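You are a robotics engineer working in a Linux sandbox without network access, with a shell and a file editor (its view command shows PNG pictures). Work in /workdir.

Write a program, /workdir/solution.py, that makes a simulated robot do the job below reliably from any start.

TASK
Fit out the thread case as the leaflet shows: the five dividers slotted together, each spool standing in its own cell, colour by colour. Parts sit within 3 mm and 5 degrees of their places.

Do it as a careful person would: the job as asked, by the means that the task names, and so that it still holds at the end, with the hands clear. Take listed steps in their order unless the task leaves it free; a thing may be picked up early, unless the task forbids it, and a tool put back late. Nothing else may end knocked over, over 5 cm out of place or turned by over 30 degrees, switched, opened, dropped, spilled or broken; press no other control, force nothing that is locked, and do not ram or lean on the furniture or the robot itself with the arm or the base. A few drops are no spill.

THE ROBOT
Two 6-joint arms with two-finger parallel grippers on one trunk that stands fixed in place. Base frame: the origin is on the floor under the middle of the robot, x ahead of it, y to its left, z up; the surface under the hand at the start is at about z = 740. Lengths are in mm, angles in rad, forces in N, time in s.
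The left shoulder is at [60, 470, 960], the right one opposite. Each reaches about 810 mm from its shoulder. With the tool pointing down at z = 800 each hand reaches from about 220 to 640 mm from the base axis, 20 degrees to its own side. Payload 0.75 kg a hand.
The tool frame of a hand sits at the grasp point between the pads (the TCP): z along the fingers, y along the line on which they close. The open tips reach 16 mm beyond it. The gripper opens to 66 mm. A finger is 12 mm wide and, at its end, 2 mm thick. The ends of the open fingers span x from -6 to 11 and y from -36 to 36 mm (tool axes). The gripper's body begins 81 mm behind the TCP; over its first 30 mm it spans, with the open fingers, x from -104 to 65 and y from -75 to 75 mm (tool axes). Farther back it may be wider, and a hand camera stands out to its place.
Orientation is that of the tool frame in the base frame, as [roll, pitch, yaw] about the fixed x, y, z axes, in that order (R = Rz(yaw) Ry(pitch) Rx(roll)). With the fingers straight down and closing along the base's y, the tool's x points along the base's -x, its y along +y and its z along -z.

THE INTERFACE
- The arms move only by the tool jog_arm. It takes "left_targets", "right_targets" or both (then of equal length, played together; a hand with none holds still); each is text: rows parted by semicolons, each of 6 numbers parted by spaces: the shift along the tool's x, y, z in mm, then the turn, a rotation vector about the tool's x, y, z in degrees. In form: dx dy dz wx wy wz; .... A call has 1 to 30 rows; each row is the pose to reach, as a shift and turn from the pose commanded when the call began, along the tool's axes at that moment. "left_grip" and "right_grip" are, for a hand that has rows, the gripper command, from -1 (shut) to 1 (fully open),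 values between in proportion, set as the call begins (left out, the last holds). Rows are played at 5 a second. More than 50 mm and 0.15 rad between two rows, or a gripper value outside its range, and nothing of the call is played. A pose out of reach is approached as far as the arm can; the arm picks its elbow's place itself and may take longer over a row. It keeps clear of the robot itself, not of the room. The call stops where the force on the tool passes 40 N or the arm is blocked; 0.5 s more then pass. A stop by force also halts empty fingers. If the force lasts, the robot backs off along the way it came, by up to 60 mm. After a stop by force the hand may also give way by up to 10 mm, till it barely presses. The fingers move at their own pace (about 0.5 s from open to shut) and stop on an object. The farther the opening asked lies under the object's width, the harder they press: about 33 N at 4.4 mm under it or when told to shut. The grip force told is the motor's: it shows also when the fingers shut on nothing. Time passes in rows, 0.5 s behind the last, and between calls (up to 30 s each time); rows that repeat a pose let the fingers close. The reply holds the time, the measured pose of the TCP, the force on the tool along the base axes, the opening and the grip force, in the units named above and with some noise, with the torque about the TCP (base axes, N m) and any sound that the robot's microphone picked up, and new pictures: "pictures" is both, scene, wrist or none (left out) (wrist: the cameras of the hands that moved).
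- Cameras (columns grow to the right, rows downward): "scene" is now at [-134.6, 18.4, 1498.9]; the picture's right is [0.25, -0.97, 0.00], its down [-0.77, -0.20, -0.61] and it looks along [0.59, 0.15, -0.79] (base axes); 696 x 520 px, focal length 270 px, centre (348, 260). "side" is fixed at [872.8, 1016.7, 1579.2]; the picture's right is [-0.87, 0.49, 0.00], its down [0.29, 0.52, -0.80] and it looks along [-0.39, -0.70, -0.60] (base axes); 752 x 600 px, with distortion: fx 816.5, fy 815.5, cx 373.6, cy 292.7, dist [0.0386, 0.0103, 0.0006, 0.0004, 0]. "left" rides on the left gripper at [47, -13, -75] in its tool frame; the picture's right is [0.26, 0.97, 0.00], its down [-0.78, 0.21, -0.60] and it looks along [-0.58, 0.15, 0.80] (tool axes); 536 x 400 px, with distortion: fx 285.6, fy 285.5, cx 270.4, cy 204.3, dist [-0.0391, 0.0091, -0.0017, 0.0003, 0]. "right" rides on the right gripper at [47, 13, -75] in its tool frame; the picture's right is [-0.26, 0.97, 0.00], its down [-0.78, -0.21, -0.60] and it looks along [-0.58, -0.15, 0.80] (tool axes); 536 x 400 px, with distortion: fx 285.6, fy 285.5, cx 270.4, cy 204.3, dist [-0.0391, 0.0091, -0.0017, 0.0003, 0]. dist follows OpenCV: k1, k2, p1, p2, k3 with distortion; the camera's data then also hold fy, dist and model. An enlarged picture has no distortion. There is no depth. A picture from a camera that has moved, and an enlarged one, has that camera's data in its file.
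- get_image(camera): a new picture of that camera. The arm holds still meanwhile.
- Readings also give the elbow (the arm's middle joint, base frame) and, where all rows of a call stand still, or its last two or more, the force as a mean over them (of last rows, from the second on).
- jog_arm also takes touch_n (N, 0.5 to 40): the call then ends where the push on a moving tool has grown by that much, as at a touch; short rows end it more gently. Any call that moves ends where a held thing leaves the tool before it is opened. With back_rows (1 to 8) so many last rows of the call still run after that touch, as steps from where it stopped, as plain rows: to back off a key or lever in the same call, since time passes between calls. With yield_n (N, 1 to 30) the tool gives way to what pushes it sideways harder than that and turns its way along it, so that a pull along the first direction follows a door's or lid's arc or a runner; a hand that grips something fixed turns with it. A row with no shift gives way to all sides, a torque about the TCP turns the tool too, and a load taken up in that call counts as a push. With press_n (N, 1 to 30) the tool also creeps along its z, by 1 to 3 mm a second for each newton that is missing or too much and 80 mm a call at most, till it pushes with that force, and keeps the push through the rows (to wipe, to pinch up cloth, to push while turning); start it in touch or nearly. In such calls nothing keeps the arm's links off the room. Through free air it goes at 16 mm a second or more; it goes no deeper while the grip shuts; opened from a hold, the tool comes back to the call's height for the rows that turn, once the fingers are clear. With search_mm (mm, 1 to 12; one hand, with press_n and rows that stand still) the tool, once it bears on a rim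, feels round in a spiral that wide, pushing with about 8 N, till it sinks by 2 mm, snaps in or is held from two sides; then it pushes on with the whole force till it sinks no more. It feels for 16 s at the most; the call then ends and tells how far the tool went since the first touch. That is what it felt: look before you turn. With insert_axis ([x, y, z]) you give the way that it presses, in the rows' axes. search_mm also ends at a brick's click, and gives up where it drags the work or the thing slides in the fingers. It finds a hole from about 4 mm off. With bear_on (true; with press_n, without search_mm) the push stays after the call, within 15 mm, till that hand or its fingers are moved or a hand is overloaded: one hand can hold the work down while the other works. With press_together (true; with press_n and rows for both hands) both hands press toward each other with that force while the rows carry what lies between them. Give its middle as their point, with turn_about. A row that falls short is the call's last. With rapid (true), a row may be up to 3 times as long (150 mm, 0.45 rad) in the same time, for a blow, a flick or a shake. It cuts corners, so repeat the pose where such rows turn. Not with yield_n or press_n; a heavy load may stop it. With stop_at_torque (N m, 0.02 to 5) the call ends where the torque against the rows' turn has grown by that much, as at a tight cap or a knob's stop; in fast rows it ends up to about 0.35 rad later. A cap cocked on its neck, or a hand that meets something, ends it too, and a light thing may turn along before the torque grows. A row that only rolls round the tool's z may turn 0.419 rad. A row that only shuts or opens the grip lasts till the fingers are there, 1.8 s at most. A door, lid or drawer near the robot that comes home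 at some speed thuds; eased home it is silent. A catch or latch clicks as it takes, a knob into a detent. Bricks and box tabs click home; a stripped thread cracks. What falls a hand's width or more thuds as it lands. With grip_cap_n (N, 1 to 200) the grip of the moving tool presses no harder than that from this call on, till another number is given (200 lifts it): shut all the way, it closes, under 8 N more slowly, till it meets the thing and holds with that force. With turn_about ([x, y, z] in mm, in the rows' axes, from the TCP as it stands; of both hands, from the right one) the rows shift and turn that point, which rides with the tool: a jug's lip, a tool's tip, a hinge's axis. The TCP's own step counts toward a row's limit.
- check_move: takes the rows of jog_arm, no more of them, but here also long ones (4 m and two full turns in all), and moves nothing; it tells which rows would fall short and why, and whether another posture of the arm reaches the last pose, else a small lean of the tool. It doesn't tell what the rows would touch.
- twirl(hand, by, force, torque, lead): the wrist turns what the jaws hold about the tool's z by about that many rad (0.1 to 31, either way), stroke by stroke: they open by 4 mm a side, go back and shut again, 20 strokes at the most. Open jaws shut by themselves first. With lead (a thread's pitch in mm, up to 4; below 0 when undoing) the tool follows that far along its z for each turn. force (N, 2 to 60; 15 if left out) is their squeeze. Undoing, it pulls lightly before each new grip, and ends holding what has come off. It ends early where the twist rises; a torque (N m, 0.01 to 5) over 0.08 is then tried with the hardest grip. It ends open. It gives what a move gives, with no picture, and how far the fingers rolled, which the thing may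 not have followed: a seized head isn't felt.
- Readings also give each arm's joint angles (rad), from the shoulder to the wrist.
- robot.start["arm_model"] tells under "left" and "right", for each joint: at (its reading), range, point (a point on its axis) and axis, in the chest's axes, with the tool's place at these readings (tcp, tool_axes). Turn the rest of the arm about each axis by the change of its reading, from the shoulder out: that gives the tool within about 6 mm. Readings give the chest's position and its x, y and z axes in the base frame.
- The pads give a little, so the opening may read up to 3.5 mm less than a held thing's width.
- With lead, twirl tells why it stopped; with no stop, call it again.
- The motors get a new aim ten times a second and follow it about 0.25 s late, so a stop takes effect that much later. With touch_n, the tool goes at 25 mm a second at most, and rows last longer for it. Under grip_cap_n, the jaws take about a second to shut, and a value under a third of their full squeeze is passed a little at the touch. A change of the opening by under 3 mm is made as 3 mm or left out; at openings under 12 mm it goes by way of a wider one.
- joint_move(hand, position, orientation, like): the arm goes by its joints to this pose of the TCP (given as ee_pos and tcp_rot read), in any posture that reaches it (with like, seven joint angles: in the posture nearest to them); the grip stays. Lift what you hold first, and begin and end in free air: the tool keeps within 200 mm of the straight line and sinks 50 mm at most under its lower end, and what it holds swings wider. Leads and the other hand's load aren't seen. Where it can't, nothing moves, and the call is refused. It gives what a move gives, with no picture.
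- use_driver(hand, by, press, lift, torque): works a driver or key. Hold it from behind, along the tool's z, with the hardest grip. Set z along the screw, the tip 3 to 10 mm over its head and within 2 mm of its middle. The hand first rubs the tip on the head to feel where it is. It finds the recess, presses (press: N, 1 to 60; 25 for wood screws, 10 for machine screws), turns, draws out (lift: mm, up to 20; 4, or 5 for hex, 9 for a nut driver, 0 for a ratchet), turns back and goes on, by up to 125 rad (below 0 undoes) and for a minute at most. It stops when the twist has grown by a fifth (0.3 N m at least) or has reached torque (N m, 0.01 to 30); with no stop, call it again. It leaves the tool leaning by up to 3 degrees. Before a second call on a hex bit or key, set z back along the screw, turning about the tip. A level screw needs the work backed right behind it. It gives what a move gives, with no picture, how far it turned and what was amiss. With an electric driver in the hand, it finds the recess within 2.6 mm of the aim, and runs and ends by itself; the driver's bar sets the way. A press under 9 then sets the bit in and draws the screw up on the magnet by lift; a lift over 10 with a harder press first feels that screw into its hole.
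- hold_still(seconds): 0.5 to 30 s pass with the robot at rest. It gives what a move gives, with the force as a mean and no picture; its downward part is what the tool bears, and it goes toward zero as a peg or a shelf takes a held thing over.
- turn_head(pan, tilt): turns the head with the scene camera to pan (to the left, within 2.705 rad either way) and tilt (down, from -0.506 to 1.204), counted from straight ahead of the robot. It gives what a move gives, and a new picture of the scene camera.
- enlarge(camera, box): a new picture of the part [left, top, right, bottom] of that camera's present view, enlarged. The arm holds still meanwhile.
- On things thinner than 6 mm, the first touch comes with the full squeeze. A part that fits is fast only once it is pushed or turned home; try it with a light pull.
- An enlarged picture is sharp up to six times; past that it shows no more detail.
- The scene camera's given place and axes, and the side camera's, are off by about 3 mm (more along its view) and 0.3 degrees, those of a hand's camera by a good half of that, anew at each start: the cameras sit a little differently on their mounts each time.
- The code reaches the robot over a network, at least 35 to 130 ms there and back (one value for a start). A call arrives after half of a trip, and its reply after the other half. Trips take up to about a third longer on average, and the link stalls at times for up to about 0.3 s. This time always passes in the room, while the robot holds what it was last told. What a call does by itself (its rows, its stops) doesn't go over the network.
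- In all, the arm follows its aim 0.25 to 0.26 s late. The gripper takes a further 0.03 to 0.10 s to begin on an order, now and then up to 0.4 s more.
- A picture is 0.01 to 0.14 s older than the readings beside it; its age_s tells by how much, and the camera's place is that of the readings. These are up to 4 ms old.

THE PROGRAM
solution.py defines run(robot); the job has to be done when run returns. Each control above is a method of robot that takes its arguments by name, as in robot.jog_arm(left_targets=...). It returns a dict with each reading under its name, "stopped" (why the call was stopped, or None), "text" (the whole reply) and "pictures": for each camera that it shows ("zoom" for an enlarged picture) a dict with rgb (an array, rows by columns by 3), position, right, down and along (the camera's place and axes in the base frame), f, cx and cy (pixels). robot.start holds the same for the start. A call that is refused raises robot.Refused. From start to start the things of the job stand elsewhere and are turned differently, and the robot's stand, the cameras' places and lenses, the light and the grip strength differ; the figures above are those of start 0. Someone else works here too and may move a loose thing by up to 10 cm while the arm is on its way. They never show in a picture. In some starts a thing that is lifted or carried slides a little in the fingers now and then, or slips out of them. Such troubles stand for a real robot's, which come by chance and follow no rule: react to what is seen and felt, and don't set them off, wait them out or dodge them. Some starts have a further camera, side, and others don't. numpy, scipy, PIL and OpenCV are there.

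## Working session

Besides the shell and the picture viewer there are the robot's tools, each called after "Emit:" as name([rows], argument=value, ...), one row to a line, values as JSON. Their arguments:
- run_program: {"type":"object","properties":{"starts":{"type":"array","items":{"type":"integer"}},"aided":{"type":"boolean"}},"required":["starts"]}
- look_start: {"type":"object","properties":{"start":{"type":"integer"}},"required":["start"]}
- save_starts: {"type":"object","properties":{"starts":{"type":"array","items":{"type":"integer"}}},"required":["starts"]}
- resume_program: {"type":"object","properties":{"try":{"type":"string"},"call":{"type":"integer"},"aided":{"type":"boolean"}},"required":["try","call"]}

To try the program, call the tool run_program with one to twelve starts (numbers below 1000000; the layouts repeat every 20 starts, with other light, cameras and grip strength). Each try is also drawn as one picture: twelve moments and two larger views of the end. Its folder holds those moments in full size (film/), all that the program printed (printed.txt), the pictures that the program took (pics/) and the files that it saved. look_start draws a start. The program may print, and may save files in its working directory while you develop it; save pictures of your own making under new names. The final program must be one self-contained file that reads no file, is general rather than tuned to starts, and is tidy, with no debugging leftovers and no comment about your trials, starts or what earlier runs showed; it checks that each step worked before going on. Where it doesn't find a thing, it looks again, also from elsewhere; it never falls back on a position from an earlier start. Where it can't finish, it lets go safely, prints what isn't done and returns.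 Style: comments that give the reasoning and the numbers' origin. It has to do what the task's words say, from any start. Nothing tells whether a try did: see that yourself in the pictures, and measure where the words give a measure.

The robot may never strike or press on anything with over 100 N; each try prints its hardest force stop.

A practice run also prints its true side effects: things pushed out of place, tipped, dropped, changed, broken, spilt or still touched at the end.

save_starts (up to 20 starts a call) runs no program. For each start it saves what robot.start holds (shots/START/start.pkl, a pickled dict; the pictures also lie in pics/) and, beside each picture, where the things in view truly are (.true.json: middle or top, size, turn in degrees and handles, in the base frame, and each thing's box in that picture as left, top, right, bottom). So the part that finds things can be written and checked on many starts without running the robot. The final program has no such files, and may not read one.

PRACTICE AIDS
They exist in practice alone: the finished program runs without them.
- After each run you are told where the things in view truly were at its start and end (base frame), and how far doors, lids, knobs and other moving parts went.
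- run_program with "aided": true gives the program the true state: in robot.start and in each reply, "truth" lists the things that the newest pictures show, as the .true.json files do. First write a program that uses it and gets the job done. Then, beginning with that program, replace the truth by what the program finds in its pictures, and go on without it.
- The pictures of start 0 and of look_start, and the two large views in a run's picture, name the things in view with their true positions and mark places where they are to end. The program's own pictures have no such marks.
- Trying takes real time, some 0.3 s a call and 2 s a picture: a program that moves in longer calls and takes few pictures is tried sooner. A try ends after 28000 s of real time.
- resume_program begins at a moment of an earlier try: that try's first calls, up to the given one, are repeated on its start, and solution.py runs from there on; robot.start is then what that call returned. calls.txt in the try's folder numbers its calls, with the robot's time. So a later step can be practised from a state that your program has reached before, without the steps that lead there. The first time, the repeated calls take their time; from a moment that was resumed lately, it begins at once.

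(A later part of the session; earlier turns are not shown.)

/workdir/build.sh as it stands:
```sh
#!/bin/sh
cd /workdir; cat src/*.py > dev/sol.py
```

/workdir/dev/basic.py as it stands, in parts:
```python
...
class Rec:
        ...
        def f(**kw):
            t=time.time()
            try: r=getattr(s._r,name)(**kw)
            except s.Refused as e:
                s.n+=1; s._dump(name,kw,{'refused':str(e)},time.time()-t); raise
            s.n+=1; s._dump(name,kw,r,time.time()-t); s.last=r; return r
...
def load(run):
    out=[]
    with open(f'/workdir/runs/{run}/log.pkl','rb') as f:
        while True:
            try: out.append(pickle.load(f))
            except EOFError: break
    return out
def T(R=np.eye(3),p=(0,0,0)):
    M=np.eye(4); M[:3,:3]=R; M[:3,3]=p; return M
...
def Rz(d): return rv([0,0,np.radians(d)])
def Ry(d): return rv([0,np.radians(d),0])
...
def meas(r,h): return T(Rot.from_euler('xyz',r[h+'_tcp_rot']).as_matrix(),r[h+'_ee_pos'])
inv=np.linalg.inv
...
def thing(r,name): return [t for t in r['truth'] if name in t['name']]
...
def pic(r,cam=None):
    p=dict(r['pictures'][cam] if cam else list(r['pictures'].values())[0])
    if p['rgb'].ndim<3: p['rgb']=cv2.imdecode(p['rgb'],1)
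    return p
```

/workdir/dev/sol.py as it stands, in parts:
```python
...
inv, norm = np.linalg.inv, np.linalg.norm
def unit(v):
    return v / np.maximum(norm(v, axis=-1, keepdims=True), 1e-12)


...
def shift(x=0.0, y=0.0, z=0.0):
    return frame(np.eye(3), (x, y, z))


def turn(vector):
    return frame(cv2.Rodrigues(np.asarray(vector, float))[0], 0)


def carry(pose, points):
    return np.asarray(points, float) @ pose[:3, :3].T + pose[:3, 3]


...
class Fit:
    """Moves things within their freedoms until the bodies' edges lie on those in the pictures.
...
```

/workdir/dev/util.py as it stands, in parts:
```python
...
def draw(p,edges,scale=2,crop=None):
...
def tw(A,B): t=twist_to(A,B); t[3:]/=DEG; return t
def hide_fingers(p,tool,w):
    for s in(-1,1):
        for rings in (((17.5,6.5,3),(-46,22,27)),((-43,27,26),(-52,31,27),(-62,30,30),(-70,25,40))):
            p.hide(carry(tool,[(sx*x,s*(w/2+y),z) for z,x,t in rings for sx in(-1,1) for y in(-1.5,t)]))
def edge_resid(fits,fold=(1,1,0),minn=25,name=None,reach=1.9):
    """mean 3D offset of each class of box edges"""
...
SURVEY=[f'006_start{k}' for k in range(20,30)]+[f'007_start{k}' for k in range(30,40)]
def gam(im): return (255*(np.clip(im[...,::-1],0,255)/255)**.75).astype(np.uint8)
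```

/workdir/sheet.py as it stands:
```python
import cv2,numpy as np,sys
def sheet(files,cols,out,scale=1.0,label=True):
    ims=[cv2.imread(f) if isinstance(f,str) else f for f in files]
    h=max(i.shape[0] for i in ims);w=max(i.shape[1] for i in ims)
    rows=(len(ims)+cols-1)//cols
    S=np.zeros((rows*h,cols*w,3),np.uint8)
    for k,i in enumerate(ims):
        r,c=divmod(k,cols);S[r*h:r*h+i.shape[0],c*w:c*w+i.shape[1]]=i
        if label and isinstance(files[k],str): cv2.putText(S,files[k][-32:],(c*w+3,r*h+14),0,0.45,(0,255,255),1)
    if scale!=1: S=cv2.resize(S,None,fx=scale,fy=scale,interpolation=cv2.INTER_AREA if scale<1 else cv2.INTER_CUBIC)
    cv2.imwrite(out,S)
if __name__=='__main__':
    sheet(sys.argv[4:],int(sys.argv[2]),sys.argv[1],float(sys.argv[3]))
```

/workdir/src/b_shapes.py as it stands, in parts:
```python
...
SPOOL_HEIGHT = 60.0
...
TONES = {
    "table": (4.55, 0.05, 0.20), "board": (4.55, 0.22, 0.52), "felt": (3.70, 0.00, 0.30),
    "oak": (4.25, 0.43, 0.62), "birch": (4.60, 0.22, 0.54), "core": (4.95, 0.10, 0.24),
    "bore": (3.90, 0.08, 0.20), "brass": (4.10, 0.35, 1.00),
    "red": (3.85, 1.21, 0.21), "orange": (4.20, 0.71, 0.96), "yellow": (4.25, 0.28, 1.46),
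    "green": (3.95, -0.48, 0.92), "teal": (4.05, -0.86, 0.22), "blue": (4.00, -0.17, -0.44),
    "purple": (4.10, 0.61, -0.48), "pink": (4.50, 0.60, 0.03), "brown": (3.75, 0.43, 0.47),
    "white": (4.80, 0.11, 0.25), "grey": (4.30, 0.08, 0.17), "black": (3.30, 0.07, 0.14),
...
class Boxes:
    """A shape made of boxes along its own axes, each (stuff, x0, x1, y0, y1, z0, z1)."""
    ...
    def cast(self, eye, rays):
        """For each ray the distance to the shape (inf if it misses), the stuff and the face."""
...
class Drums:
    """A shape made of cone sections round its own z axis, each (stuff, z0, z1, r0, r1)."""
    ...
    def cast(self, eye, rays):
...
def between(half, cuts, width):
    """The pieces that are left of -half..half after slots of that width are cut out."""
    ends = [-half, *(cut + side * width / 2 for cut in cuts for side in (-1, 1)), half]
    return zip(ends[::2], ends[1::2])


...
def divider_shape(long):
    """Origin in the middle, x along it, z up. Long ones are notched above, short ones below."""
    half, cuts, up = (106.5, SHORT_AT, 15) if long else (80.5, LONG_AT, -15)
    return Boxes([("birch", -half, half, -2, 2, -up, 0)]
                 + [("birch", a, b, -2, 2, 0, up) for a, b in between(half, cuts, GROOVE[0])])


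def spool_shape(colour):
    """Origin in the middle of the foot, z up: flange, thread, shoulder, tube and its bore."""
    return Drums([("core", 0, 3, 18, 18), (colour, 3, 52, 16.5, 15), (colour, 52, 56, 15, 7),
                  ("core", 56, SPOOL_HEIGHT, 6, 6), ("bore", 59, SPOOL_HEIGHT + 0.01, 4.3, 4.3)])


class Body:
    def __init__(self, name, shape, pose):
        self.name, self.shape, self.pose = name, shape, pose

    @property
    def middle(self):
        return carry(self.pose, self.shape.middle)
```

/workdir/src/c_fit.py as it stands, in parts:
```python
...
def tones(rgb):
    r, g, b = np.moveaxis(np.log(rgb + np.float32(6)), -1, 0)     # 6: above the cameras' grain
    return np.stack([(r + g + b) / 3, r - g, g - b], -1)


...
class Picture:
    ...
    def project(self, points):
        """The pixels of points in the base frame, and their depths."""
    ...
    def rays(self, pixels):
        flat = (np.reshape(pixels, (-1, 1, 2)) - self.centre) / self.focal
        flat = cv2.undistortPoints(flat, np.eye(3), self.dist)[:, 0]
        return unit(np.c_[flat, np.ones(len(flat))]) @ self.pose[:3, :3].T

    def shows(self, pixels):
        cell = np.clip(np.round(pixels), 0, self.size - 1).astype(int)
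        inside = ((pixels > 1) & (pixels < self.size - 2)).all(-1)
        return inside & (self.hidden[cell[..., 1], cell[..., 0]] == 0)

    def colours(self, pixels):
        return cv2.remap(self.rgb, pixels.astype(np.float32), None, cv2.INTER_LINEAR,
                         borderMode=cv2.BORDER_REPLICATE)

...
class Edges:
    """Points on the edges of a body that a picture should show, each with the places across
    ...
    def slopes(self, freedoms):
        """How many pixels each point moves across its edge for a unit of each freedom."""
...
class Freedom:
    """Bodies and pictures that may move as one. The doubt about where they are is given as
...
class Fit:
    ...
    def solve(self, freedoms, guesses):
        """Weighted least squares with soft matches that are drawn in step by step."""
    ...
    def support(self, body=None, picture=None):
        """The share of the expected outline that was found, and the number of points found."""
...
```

View /workdir/v/a.png

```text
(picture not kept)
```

```bash
cd /workdir && rm -f v/*.png
cat > dev/s1.py <<'E'
from util import *
from basic import Rz,T
def ortho(p,F,xs,ys):
    g=np.stack(np.meshgrid(xs,ys,[0],indexing='ij'),-1).reshape(-1,3)
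    return p.colours(p.project(carry(F,g))[0].reshape(len(xs),len(ys),2))
ims=[]
def grid(im,n):
    im=gam(im).copy()
    for k in range(0,im.shape[0],20):
        l=12 if (k-n)%100==0 else 5
        cv2.line(im,(k,n-l),(k,n+l),(0,0,255),1); cv2.line(im,(n-l,k),(n+l,k),(0,0,255),1)
    return im
for k in (2,13):
    L=load(SURVEY[k]); r=L[0][3]; D=thing(r,'divider'); c=np.mean([t['centre'] for t in D],0)
    a=np.arange(-160,160,.5)
    for z in (748,760): ims.append(grid(ortho(Picture(pic(L[5][3])),T(Rz(D[0]['yaw']),[c[0],c[1],z]),a,a),320))
    S=thing(r,'spool'); c=(np.array(S[0]['centre'])+S[3]['centre'])/2
    ims.append(grid(ortho(Picture(pic(L[6][3])),T(Rz(S[0]['yaw']+90),[c[0],c[1],748]),a,a),320))
sheet(ims,3,'/workdir/v/a.png',1)
E
cd dev && python s1.py
```

```text
(no output)
```

View /workdir/v/a.png

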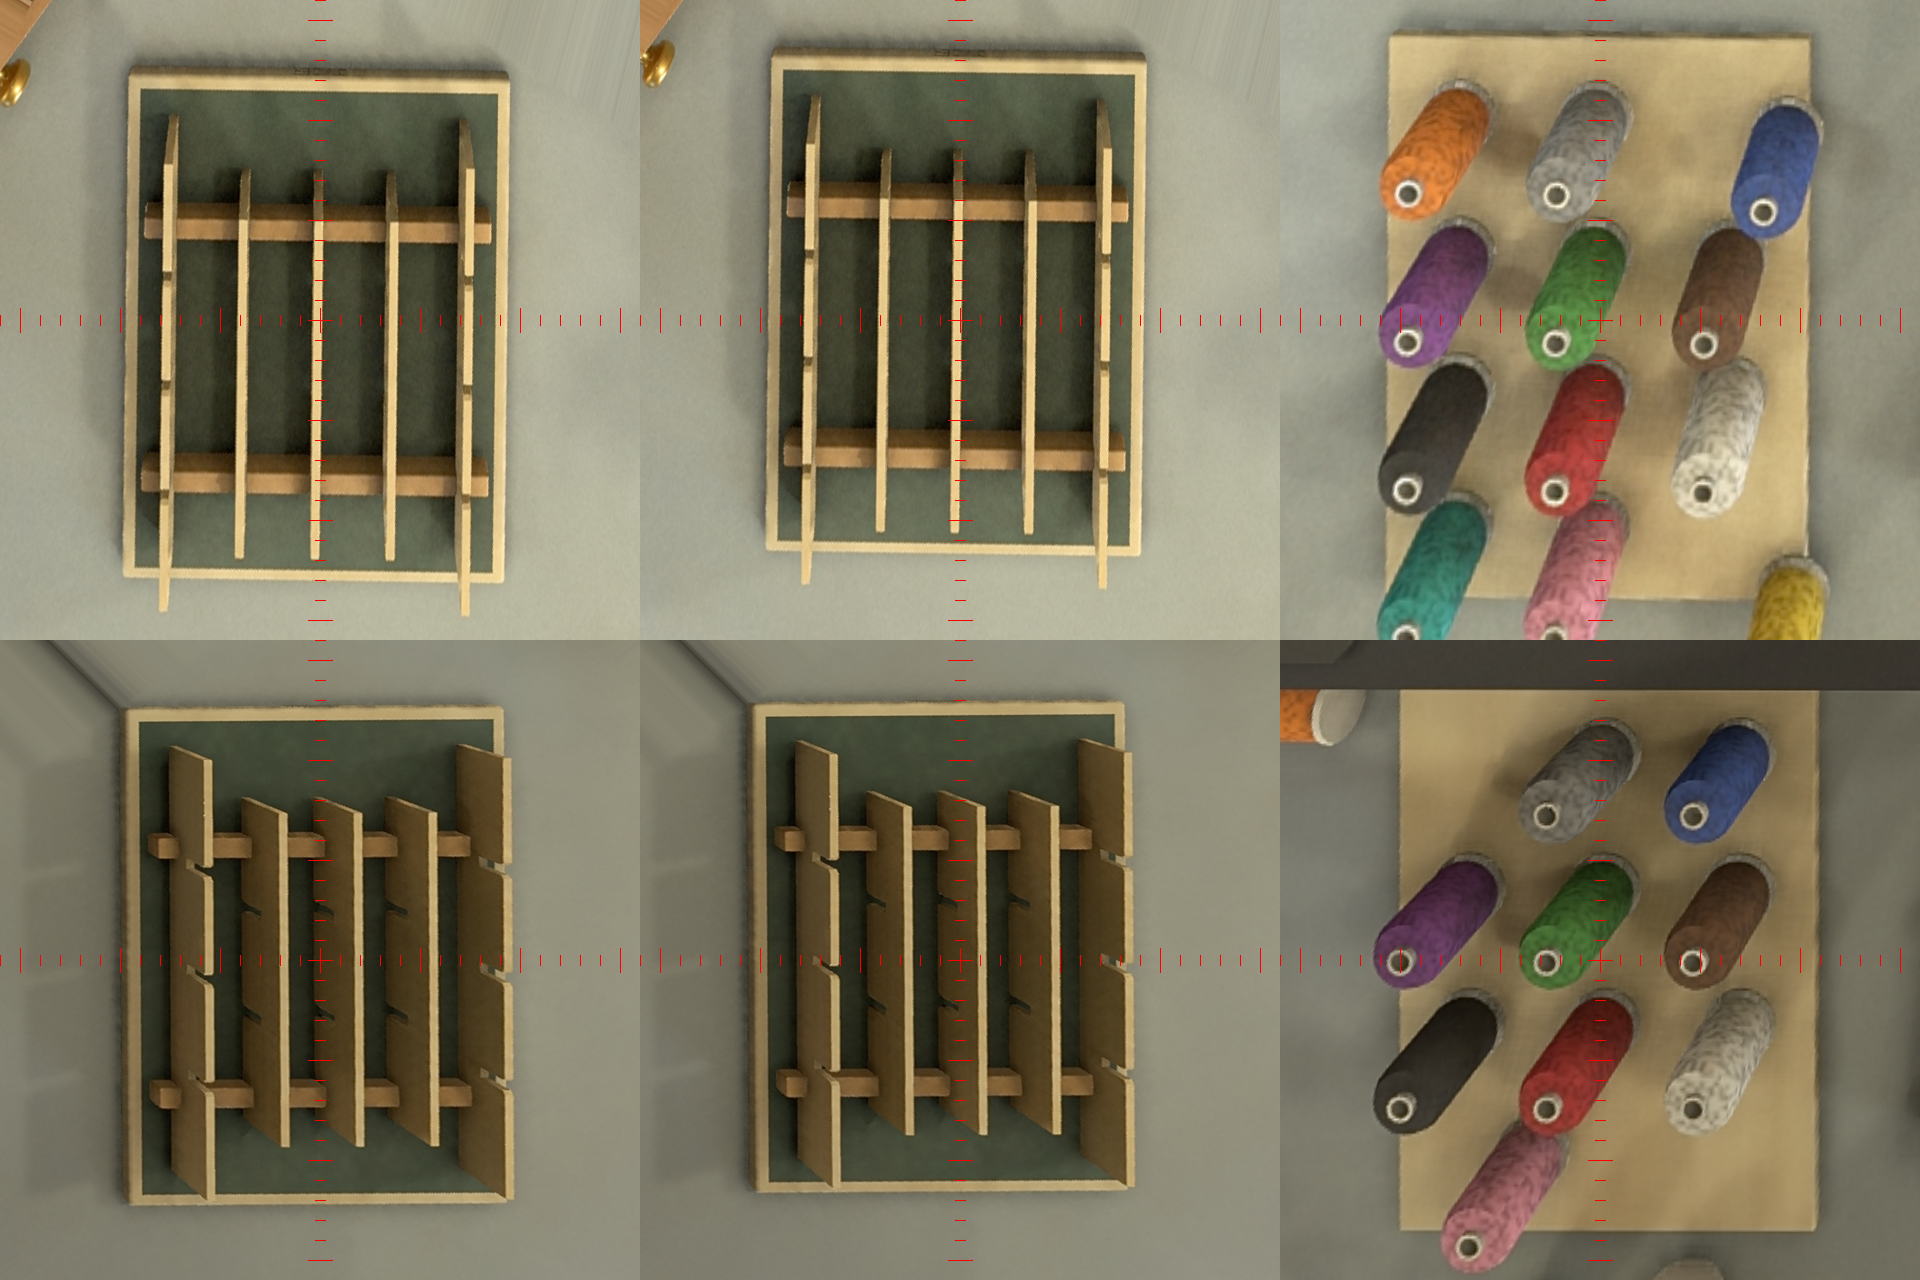

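```bash
cd /workdir && rm -f v/*.png && python - <<'E'
s=open('src/b_shapes.py').read()
s=s.replace('''def spool_shape(colour):''','''RACK_AT = (-72.0, 72.0, -36.0, 0.0, 36.0)       # the rack's slots: two long ones, three short ones
PLANK = 8.0                                     # thickness of the rack's base and of the board


def rack_shape():
    """Origin in the middle of the underside, x along the dividers."""
    return Boxes([("birch", -124.5, 124.5, -94, 94, 0, PLANK - 0.1),
                  ("baize", -118.5, 118.5, -88, 88, 1, PLANK)]
                 + [("oak", x - 5, x + 5, a, b, PLANK, PLANK + 12) for x in (-60, 60)
                    for a, b in between(84, sorted(RACK_AT), 5)])


def board_shape():
    return Boxes([("board", -140, 140, -104, 104, 0, PLANK)])


def spool_shape(colour):''')
s=s.replace('''"brass": (4.10, 0.35, 1.00),''','''"brass": (4.10, 0.35, 1.00), "baize": (3.75, -0.08, 0.33),''')
open('src/b_shapes.py','w').write(s)
E
./build.sh; cat > dev/s1.py <<'E'
from util import *
from basic import Rz,T
fits=[];tn={}
for k in range(20):
    L=load(SURVEY[k]); r=L[0][3]; D=thing(r,'divider'); c=np.mean([t['centre'] for t in D],0)
    R=T(Rz(D[0]['yaw']),[c[0],c[1],740]); B=[Body('rack',rack_shape(),R)]+[Body('d',divider_shape(i<2),R@shift(0,y,23)) for i,y in enumerate(RACK_AT)]
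    out=[]
    for n in (5,11):
        if not L[n][3].get('pictures'): continue
        p=Picture(pic(L[n][3])); P0=p.pose
        if n==11: hide_fingers(p,meas(L[n][3],'left'),66)
        t=time.time(); f=Fit([(p,B)],B,[Freedom([p],p.pose,*((20,4) if n==11 else (4,.3)))],40 if n==11 else 15,12)
        out+=[round(f.support()[0],2),tw(p.pose,P0).round(1)]
        if f.support()[0]>.6:
            fits.append((p,B))
            px=np.random.rand(3000,2)*p.size; px=px[p.shows(px)]; st=cast(B,p.pose[:3,3],p.rays(px))[1]; t=tones(p.colours(px[None])[0])
            for s in set(st): tn.setdefault(s,[]).append(t[st==s])
    if k<8: print(k,*out)
for s in tn: print(list(TONES)[s],np.percentile(np.vstack(tn[s]),[16,50,84],axis=0).T.ravel())
edge_resid([(p,B[0],B) for p,B in fits],minn=150)
print(); edge_resid([(p,B[i],B) for p,B in fits for i in (1,2)],minn=100)
print(); edge_resid([(p,B[i],B) for p,B in fits for i in (3,4,5)],minn=100)
E
cd dev && python s1.py
```

```text
0 0.85 [-0.4  0.1 -4.9  0.  -0.  -0.1] 0.77 [ 3.8  4.4 -0.6  0.8  1.9 -1.4]
1 0.74 [ 0.1 -1.3  2.1 -0.1  0.3  0.2] 0.65 [ 3.3  2.5 -2.  -1.7  1.9  0.7]
2 0.82 [ 2.7 -1.8 -9.5 -0.1 -0.2  0.7] 0.66 [ 3.2  1.2  2.5 -1.7  1.5  0.4]
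3 0.83 [ 1.3 -1.7 -4.1  0.1  0.   0.3] 0.55 [-0.4 -4.3  0.5  2.7 -0.9  4.6]
4 0.84 [ 1.7  7.7 -2.6  0.1  0.2 -0.4] 0.63 [ 1.3  1.  -0.6  0.9  1.2  1.1]
5 0.72 [ 3.2 -0.7 -5.1 -0.2  0.1  0.3] 0.63 [-0.3  1.6 -3.2 -0.4 -0.6 -2.3]
6 0.83 [ 5.  -1.9 -5.3  0.  -0.2  0. ] 0.77 [-8.3 -0.3 -3.7 -0.6 -1.9 -0.4]
7 0.79 [-0.2  0.8 -7.4  0.3 -0.4 -0.1] 0.57 [-4.4  2.5  4.7 -3.7  0.9  1.6]
table [ 4.5   4.76  4.92 -0.03  0.01  0.05  0.12  0.17  0.22]
baize [ 2.94  3.45  3.91 -0.13 -0.07  0.03  0.3   0.38  0.5 ]
oak [2.99 3.72 4.39 0.2  0.31 0.37 0.46 0.6  0.81]
birch [3.76 4.21 4.93 0.14 0.2  0.28 0.4  0.51 0.72]
('*', 2.5, 20.0) 191 crease 0.0 off [-0.   -0.33 -0.91] mad px 1.13
('*', 33.5, 20.0) 245 crease 0.0 off [-0.    0.06 -1.2 ] mad px 0.71
('*', 69.5, 20.0) 223 crease 0.0 off [-0.   -0.19  0.04] mad px 1.28
('*', 84.0, 20.0) 245 crease 0.5 off [-0.    0.69 -1.64] mad px 0.26
('*', 88.0, 8.0) 4627 crease 0.0 off [0.   0.59 0.11] mad px 0.10
('*', 94.0, 0.0) 2227 crease 0.0 off [0.   0.35 1.  ] mad px 0.14
('*', 94.0, 7.9) 6312 crease 0.3 off [ 0.    0.46 -0.61] mad px 0.16
(118.5, '*', 8.0) 4700 crease 0.0 off [0.18 0.   0.21] mad px 0.10
(124.5, '*', 0.0) 1895 crease 0.0 off [-0.41  0.   -0.08] mad px 0.46
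(124.5, '*', 7.9) 5056 crease 0.4 off [ 0.02 -0.   -0.6 ] mad px 0.15
(124.5, 94.0, '*') 170 crease 0.2 off [-0.22 -0.17  0.  ] mad px 0.60
(55.0, '*', 20.0) 1359 crease 0.6 off [-0.31  0.    0.19] mad px 0.73
(55.0, '*', 8.0) 202 crease 0.0 off [-0.48 -0.    0.71] mad px 0.41
(65.0, '*', 20.0) 1166 crease 0.9 off [-1.68 -0.   -1.48] mad px 0.23
(65.0, '*', 8.0) 196 crease 0.0 off [-1.47 -0.    1.23] mad px 0.19

('*', 2.0, -15.0) 3460 crease 0.0 off [0.   0.23 0.7 ] mad px 0.27
('*', 2.0, 0.0) 291 crease 0.9 off [ 0.   -0.02 -0.22] mad px 0.32
('*', 2.0, 15.0) 9809 crease 0.6 off [ 0.    0.06 -0.07] mad px 0.30
(106.5, '*', 15.0) 185 crease 0.3 off [-0.11  0.   -0.14] mad px 0.17
(106.5, 2.0, '*') 1641 crease 0.3 off [-0.16 -0.14  0.  ] mad px 0.34
(2.5, '*', 15.0) 147 crease 0.7 off [-0.09  0.   -1.45] mad px 0.35
(2.5, 2.0, '*') 559 crease 0.8 off [-0.08 -0.13  0.  ] mad px 0.41
(49.5, '*', 15.0) 133 crease 0.7 off [ 0.04  0.   -1.4 ] mad px 0.35
(49.5, 2.0, '*') 485 crease 0.8 off [ 0.06 -0.13  0.  ] mad px 0.38
(54.5, '*', 15.0) 138 crease 0.8 off [-0.19  0.   -1.43] mad px 0.28
(54.5, 2.0, '*') 479 crease 0.8 off [ 0.   -0.09 -0.  ] mad px 0.44

('*', 2.0, -15.0) 2741 crease 0.0 off [0.   0.02 0.36] mad px 0.13
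('*', 2.0, 0.0) 179 crease 0.5 off [0.   0.04 0.51] mad px 0.19
('*', 2.0, 15.0) 11290 crease 0.6 off [-0.    0.02  0.06] mad px 0.11
(23.5, 2.0, '*') 317 crease 0.6 off [-0.07 -0.08  0.  ] mad px 0.16
(28.5, 2.0, '*') 297 crease 0.5 off [-0.05 -0.08  0.  ] mad px 0.16
(80.5, '*', -15.0) 120 crease 0.0 off [-0.23 -0.    0.2 ] mad px 0.28
(80.5, '*', 15.0) 333 crease 0.3 off [-0.06  0.   -0.16] mad px 0.18
(80.5, 2.0, '*') 2525 crease 0.2 off [-0.07 -0.1   0.  ] mad px 0.19
```

```bash
cd /workdir && rm -f v/*.png && python - <<'E'
s=open('src/b_shapes.py').read()
s=s.replace("-94, 94, 0, PLANK - 0.1","-94.5, 94.5, 0, PLANK - 0.5").replace("-88, 88, 1, PLANK","-88.5, 88.5, 1, PLANK").replace("x - 5, x + 5, a, b, PLANK, PLANK + 12) for x in (-60, 60)","x - 4, x + 4, a, b, PLANK, PLANK + 10) for x in (-59, 59)").replace("between(84,","between(84.5,").replace("(3.75, -0.08, 0.33)","(3.50, -0.05, 0.38)")
open('src/b_shapes.py','w').write(s)
E
./build.sh; cat >> dev/util.py <<'E'
COL='red orange yellow green teal blue purple pink brown white grey black'.split()
E
cat > dev/s1.py <<'E'
from util import *
from basic import Rz,T
from collections import defaultdict
fits=[];tn={};ims=[];D=defaultdict(list)
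for k in range(20):
    L=load(SURVEY[k]); r=L[0][3]; S=thing(r,'spool'); c=(np.array(S[0]['centre'])+S[3]['centre'])/2
    B=[Body('board',board_shape(),T(Rz(S[0]['yaw']+90),[c[0],c[1],740]))]+[Body(n,spool_shape(n),shift(*t['centre'])@shift(z=-30)) for n,t in zip(COL,S) if t['centre'][2]>765]
    out=[]
    for n in (6,16,18):
        if not L[n][3].get('pictures'): continue
        p=Picture(pic(L[n][3])); P0=p.pose
        if n>6: hide_fingers(p,meas(L[n][3],'right'),66)
        f=Fit([(p,B)],B,[Freedom([p],p.pose,*((20,4) if n>6 else (4,.3)))],30 if n>6 else 12,12)
        f=Fit([(p,B)],B,[Freedom([p],p.pose,2,.3)]+[Freedom([b],b.pose,(1,1,0),(0,0,1)) for b in B],3)
        out+=[round(f.support()[0],2),tw(p.pose,P0).round(1)]
        if f.support()[0]>.5:
            fits.append((p,B))
            px=np.random.rand(9000,2)*p.size; px=px[p.shows(px)]; st=cast(B,p.pose[:3,3],p.rays(px))[1]; t=tones(p.colours(px[None])[0])
            for s in set(st): tn.setdefault(s,[]).append(t[st==s])
        if n==18 and k in(1,2,5) and L[20][1]=='enlarge':
            z=Picture(pic(L[20][3])); z.pose=p.pose@inv(P0)@z.pose; ims.append(draw(z,[Edges(z,b,B,1,7) for b in B],1.6))
        if n==6 and k==3: ims.append(draw(p,f.edges,3.2,(100,140,368,340)))
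    if k<4: print(k,*out)
for s in tn: print(list(TONES)[s],np.percentile(np.vstack(tn[s]),[16,50,84],axis=0).T.ravel())
edge_resid([(p,B[0],B) for p,B in fits],minn=150)
sheet(ims,2,'/workdir/v/a.png')
E
cd dev && python s1.py
```

```text
0 0.84 [-1.3  1.1 -6.4 -0.1 -0.  -0.2] 0.85 [-2.9 -0.8 -0.6  3.9 -0.5 -2. ] 0.71 [-2.   3.1 -0.2  3.1 -0.5 -3.2]
1 0.85 [-3.4  0.8 -5.  -0.3  0.   0.1] 0.82 [-1.2 -1.6 -2.  -2.7 -0.9  0.6] 0.72 [ 0.9 -0.5 -0.8 -3.2 -0.4  1.4]
2 0.82 [-0.4  1.5 -8.6 -0.3 -0.2  0.3] 0.88 [-2.7 -7.2  3.7  2.9  2.3 -0.3] 0.72 [-1.4 -4.2  5.3  2.5  2.2 -1.1]
3 0.8 [ 1.1  2.6 -6.  -0.1  0.1  0.1] 0.83 [ 0.5 -3.5 -2.9 -0.6 -0.6  4. ] 0.71 [ 1.7 -1.9 -2.1 -0.3 -0.2  4. ]
table [ 4.07  4.57  4.81 -0.02  0.03  0.38  0.12  0.19  0.58]
board [4.28 4.57 4.79 0.12 0.17 0.2  0.37 0.43 0.48]
core [3.97 4.36 4.9  0.03 0.11 0.23 0.14 0.24 0.38]
bore [3.27 4.07 4.92 0.04 0.1  0.16 0.18 0.27 0.4 ]
red [3.37 3.89 4.16 0.98 1.11 1.2  0.13 0.2  0.29]
orange [3.92 4.28 4.5  0.62 0.67 0.72 0.77 0.89 1.03]
yellow [3.79 4.16 4.53 0.2  0.26 0.32 1.1  1.34 1.52]
green [ 3.7   4.08  4.26 -0.54 -0.48 -0.4   0.75  0.83  0.91]
teal [ 3.61  3.97  4.32 -0.94 -0.85 -0.66  0.16  0.21  0.26]
purple [ 3.88  4.23  4.42  0.46  0.54  0.6  -0.55 -0.48 -0.35]
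pink [ 4.03  4.46  4.79  0.48  0.55  0.61 -0.02  0.03  0.09]
brown [3.28 3.75 3.98 0.29 0.35 0.41 0.37 0.44 0.52]
white [4.19 4.7  5.03 0.05 0.09 0.13 0.2  0.24 0.29]
blue [ 3.56  3.94  4.18 -0.23 -0.18 -0.09 -0.49 -0.42 -0.31]
('*', 104.0, 0.0) 1395 crease 0.0 off [-0.    0.11  0.47] mad px 0.30
('*', 104.0, 8.0) 5260 crease 0.0 off [-0.    0.35 -1.51] mad px 0.20
(140.0, '*', 0.0) 740 crease 0.0 off [-1.45 -0.    0.51] mad px 0.39
(140.0, '*', 8.0) 3572 crease 0.2 off [-0.54  0.    0.65] mad px 0.25
```

View /workdir/v/a.png

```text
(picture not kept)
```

```bash
cd /workdir && rm -f v/*.png && python - <<'E'
s=open('src/b_shapes.py').read()
a=s.index('    return Drums([("core", 0, 3'); b=s.index('class Body')
s=s[:a]+'''    return Drums([("core", 0, 3, 18, 18), (colour, 3, 9, 15.5, 16.5), (colour, 9, 48, 16.5, 16.5),
                  (colour, 48, 55, 16.5, 14.5), ("core", 55, SPOOL_HEIGHT, 5.5, 5.5),
                  ("bore", 59.9, SPOOL_HEIGHT + 0.01, 4, 4)])


'''+s[b:]
s=s.replace('"board": (4.55, 0.22, 0.52)','"board": (4.55, 0.18, 0.45)').replace('"core": (4.95,','"core": (4.60,').replace('(3.85, 1.21, 0.21)','(3.85, 1.12, 0.21)').replace('(4.20, 0.71, 0.96)','(4.20, 0.68, 0.90)').replace('(4.25, 0.28, 1.46)','(4.20, 0.27, 1.36)').replace('(3.95, -0.48, 0.92)','(4.00, -0.48, 0.84)').replace('(4.10, 0.61, -0.48)','(4.15, 0.55, -0.47)').replace('(4.50, 0.60, 0.03)','(4.45, 0.56, 0.03)').replace('(3.75, 0.43, 0.47)','(3.70, 0.36, 0.44)').replace('"table": (4.55, 0.05, 0.20)','"table": (4.60, 0.02, 0.18)')
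open('src/b_shapes.py','w').write(s)
E
./build.sh; cat > dev/s1.py <<'E'
from util import *
from basic import Rz,T
from collections import defaultdict
D=defaultdict(list);sup=[]
for k in range(20):
    L=load(SURVEY[k]); r=L[0][3]; S=thing(r,'spool'); c=(np.array(S[0]['centre'])+S[3]['centre'])/2
    B=[Body('board',board_shape(),T(Rz(S[0]['yaw']+90),[c[0],c[1],740]))]+[Body(n,spool_shape(n),shift(*t['centre'])@shift(z=-30)) for n,t in zip(COL,S) if t['centre'][2]>765]
    PP=[]
    for n in (6,16,18):
        if not L[n][3].get('pictures') or L[20][1]!='enlarge': continue
        p=Picture(pic(L[n][3])); P0=p.pose
        if n>6: hide_fingers(p,meas(L[n][3],'right'),66)
        f=Fit([(p,B)],B,[Freedom([p],p.pose,*((20,4) if n>6 else (4,.3)))],30 if n>6 else 12,12)
        g=[p]
        if n==18:
            z=Picture(pic(L[20][3])); z.pose=p.pose@inv(P0)@z.pose; g.append(z)
        if f.support()[0]>.5: PP.append(g)
    if not PP: continue
    f=Fit([(p,B) for g in PP for p in g],B,[Freedom(g,g[0].pose,2,.3) for g in PP]+[Freedom([b],b.pose,(.5,.5,0),(0,0,1)) for b in B],3); sup.append(f.support()[0])
    for e in f.edges:
        if e.body is B[0]: continue
        J=e.slopes([Freedom([e.body],e.body.pose,1,0)]); kk=(e.weight*np.exp(-.5*(e.place/e.reach[:,None])**2)).argmax(1); i=np.arange(e.count)
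        dr=e.body.shape.drums
        for l,j,s,w,c in zip(e.local,J,e.place[i,kk],e.weight[i,kk],e.crease):
            if w<.15: continue
            ring=(abs(dr[:,:2]-l[2])<1e-4).any()
            key=(round(l[2],1),round(norm(l[:2]),1)) if ring else (l[2]//8*8+4,-1)
            D[key].append([j[:2]@unit(l[:2]),j[2]*ring,s,c])
print(np.round(sup,2))
for key in sorted(D):
    A=np.array(D[key]); w=np.ones(len(A))
    for it in range(8):
        H=(A[:,:2].T*w)@A[:,:2]+np.eye(2)*3; x=np.linalg.solve(H,(A[:,:2].T*w)@A[:,2]); r=A[:,2]-A[:,:2]@x; w=1/(1+(r/.7)**2)
    print(np.array(key),len(A),'crease %.1f'%A[:,3].mean(),'dr,dz',x,'mad %.2f'%np.median(abs(r)))
E
cd dev && python s1.py
```

```text
[0.82 0.83 0.83 0.83 0.82 0.83 0.78 0.79 0.84 0.81 0.8  0.63 0.83 0.8  0.83 0.81 0.76 0.78 0.79 0.79]
[ 0. 18.] 4607 crease 0.0 dr,dz [-0.07  0.23] mad 0.44
[ 3.  15.5] 3728 crease 0.0 dr,dz [0.46 0.96] mad 0.21
[ 3. 18.] 1678 crease 0.6 dr,dz [-0.08 -1.04] mad 0.47
[ 4. -1.] 401 crease 0.0 dr,dz [0.58 0.  ] mad 0.26
[ 9.  16.5] 1942 crease 0.3 dr,dz [ 0.49 -0.12] mad 0.50
[12. -1.] 699 crease 0.0 dr,dz [0.32 0.  ] mad 0.20
[20. -1.] 1420 crease 0.0 dr,dz [0.31 0.  ] mad 0.19
[28. -1.] 1369 crease 0.0 dr,dz [0.3 0. ] mad 0.21
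[36. -1.] 1358 crease 0.0 dr,dz [0.29 0.  ] mad 0.22
[44. -1.] 933 crease 0.0 dr,dz [0.3 0. ] mad 0.24
[48.  16.5] 5742 crease 0.3 dr,dz [0.43 0.12] mad 0.48
[52. -1.] 656 crease 0.0 dr,dz [0.81 0.  ] mad 0.32
[55.   5.5] 2534 crease 0.0 dr,dz [0.37 1.23] mad 0.62
[55.  14.5] 7339 crease 0.5 dr,dz [ 0.45 -0.38] mad 0.31
[59.9  4. ] 1705 crease 0.0 dr,dz [ 0.25 -1.14] mad 0.37
[60. -1.] 368 crease 0.0 dr,dz [0.39 0.  ] mad 0.33
[60.  4.] 65 crease 0.0 dr,dz [ 0.26 -1.1 ] mad 0.35
[60.   5.5] 1041 crease 0.3 dr,dz [-0.34  0.06] mad 0.85
```

```bash
cd /workdir && rm -f v/*.png && python - <<'E'
s=open('src/b_shapes.py').read()
a=s.index('    return Drums([("core", 0, 3'); b=s.index('class Body')
s=s[:a]+'''    return Drums([("core", 0, 2.5, 18, 18), (colour, 3.5, 8, 15.8, 16.8), (colour, 8, 50, 16.8, 16.8),
                  (colour, 50, 55, 16.8, 15), ("core", 55, SPOOL_HEIGHT, 5.7, 5.7),
                  ("bore", 59.9, SPOOL_HEIGHT + 0.01, 4.2, 4.2)])


'''+s[b:]
open('src/b_shapes.py','w').write(s)
E
./build.sh; cat > dev/s1.py <<'E'
from util import *
from scipy.optimize import least_squares
for k,px in ((0,[(90,303),(367,287),(374,73),(65,86)]),(5,[(519-487,617-364),(780-487,665-364),(816-487,449-364),(523-487,409-364)]),(9,[(644-487,998-728),(923-487,1005-728),(941-487,794-728),(641-487,787-728)])):
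    L=load(SURVEY[k]); p=Picture(pic(L[7][3])); px=np.array(px)/.7
    def f(v):
        x,y,yaw,w,h,t=v; return (p.project(carry(shift(x,y,745)@turn(Z*yaw)@turn(Y*t),[(0,w,0),(0,-w,0),(0,-w,h),(0,w,h)]))[0]-px).ravel()
    s=least_squares(f,[650,0,0,200,300,.3]); print(s.x,s.fun)
    g=np.random.rand(3000,2); q=px[0]+g[:,:1]*(px[1]-px[0])+g[:,1:]*(px[3]-px[0]); print(np.percentile(tones(p.colours(q[None])[0]),[16,50,84],axis=0).T.ravel())
# platform edge: rays
L=load(SURVEY[0]); p=Picture(pic(L[3][3])); print(p.pose[:3,3])
a=p.rays([[348,(1169/1.1-800)*1.3]])[0]; print(a)
s=Picture(pic(L[0][3],'side')); im=gam(s.rgb).copy()
for z,c in ((780,(255,0,0)),(820,(0,255,0)),(840,(0,0,255))):
    e=p.pose[:3,3]+a*(z-p.pose[2,3])/a[2]; print(e)
    for y in range(-600,700,30): cv2.circle(im,tuple(s.project([e[0],y,z])[0][0].round().astype(int)),1,c,-1)
ims=[im]
for k in range(1,20):
    r=load(SURVEY[k])[0][3]
    if 'side' in r['pictures']: ims.append(gam(pic(r,'side')['rgb']))
    if len(ims)==4: break
sheet(ims,2,'/workdir/v/a.png',1.1)
E
cd dev && python s1.py
```

```text
[605.51  -8.91   0.08 210.88 302.13   0.54] [-0.22  0.1  -0.12 -0.08  0.1  -0.12  0.2   0.1 ]
[4.19 4.87 4.96 0.03 0.04 0.13 0.22 0.24 0.36]
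[647.54 103.6   -0.25 211.79 303.62   0.52] [ 0.12 -0.19 -0.49  0.1   0.47 -0.38 -0.14  0.48]
[4.05 4.78 4.87 0.08 0.09 0.19 0.29 0.31 0.44]
[ 651.84 -110.15   -0.03  217.79  306.34    0.67] [-1.85  0.46 -0.77 -0.52  0.76 -1.44  1.69  1.52]
[3.76 4.58 4.65 0.11 0.13 0.21 0.26 0.28 0.42]
[-131.6    0.1 1499.9]
[ 0.42 -0.   -0.91]
[203.68  -0.63 780.  ]
[185.05  -0.59 820.  ]
[175.73  -0.57 840.  ]
```

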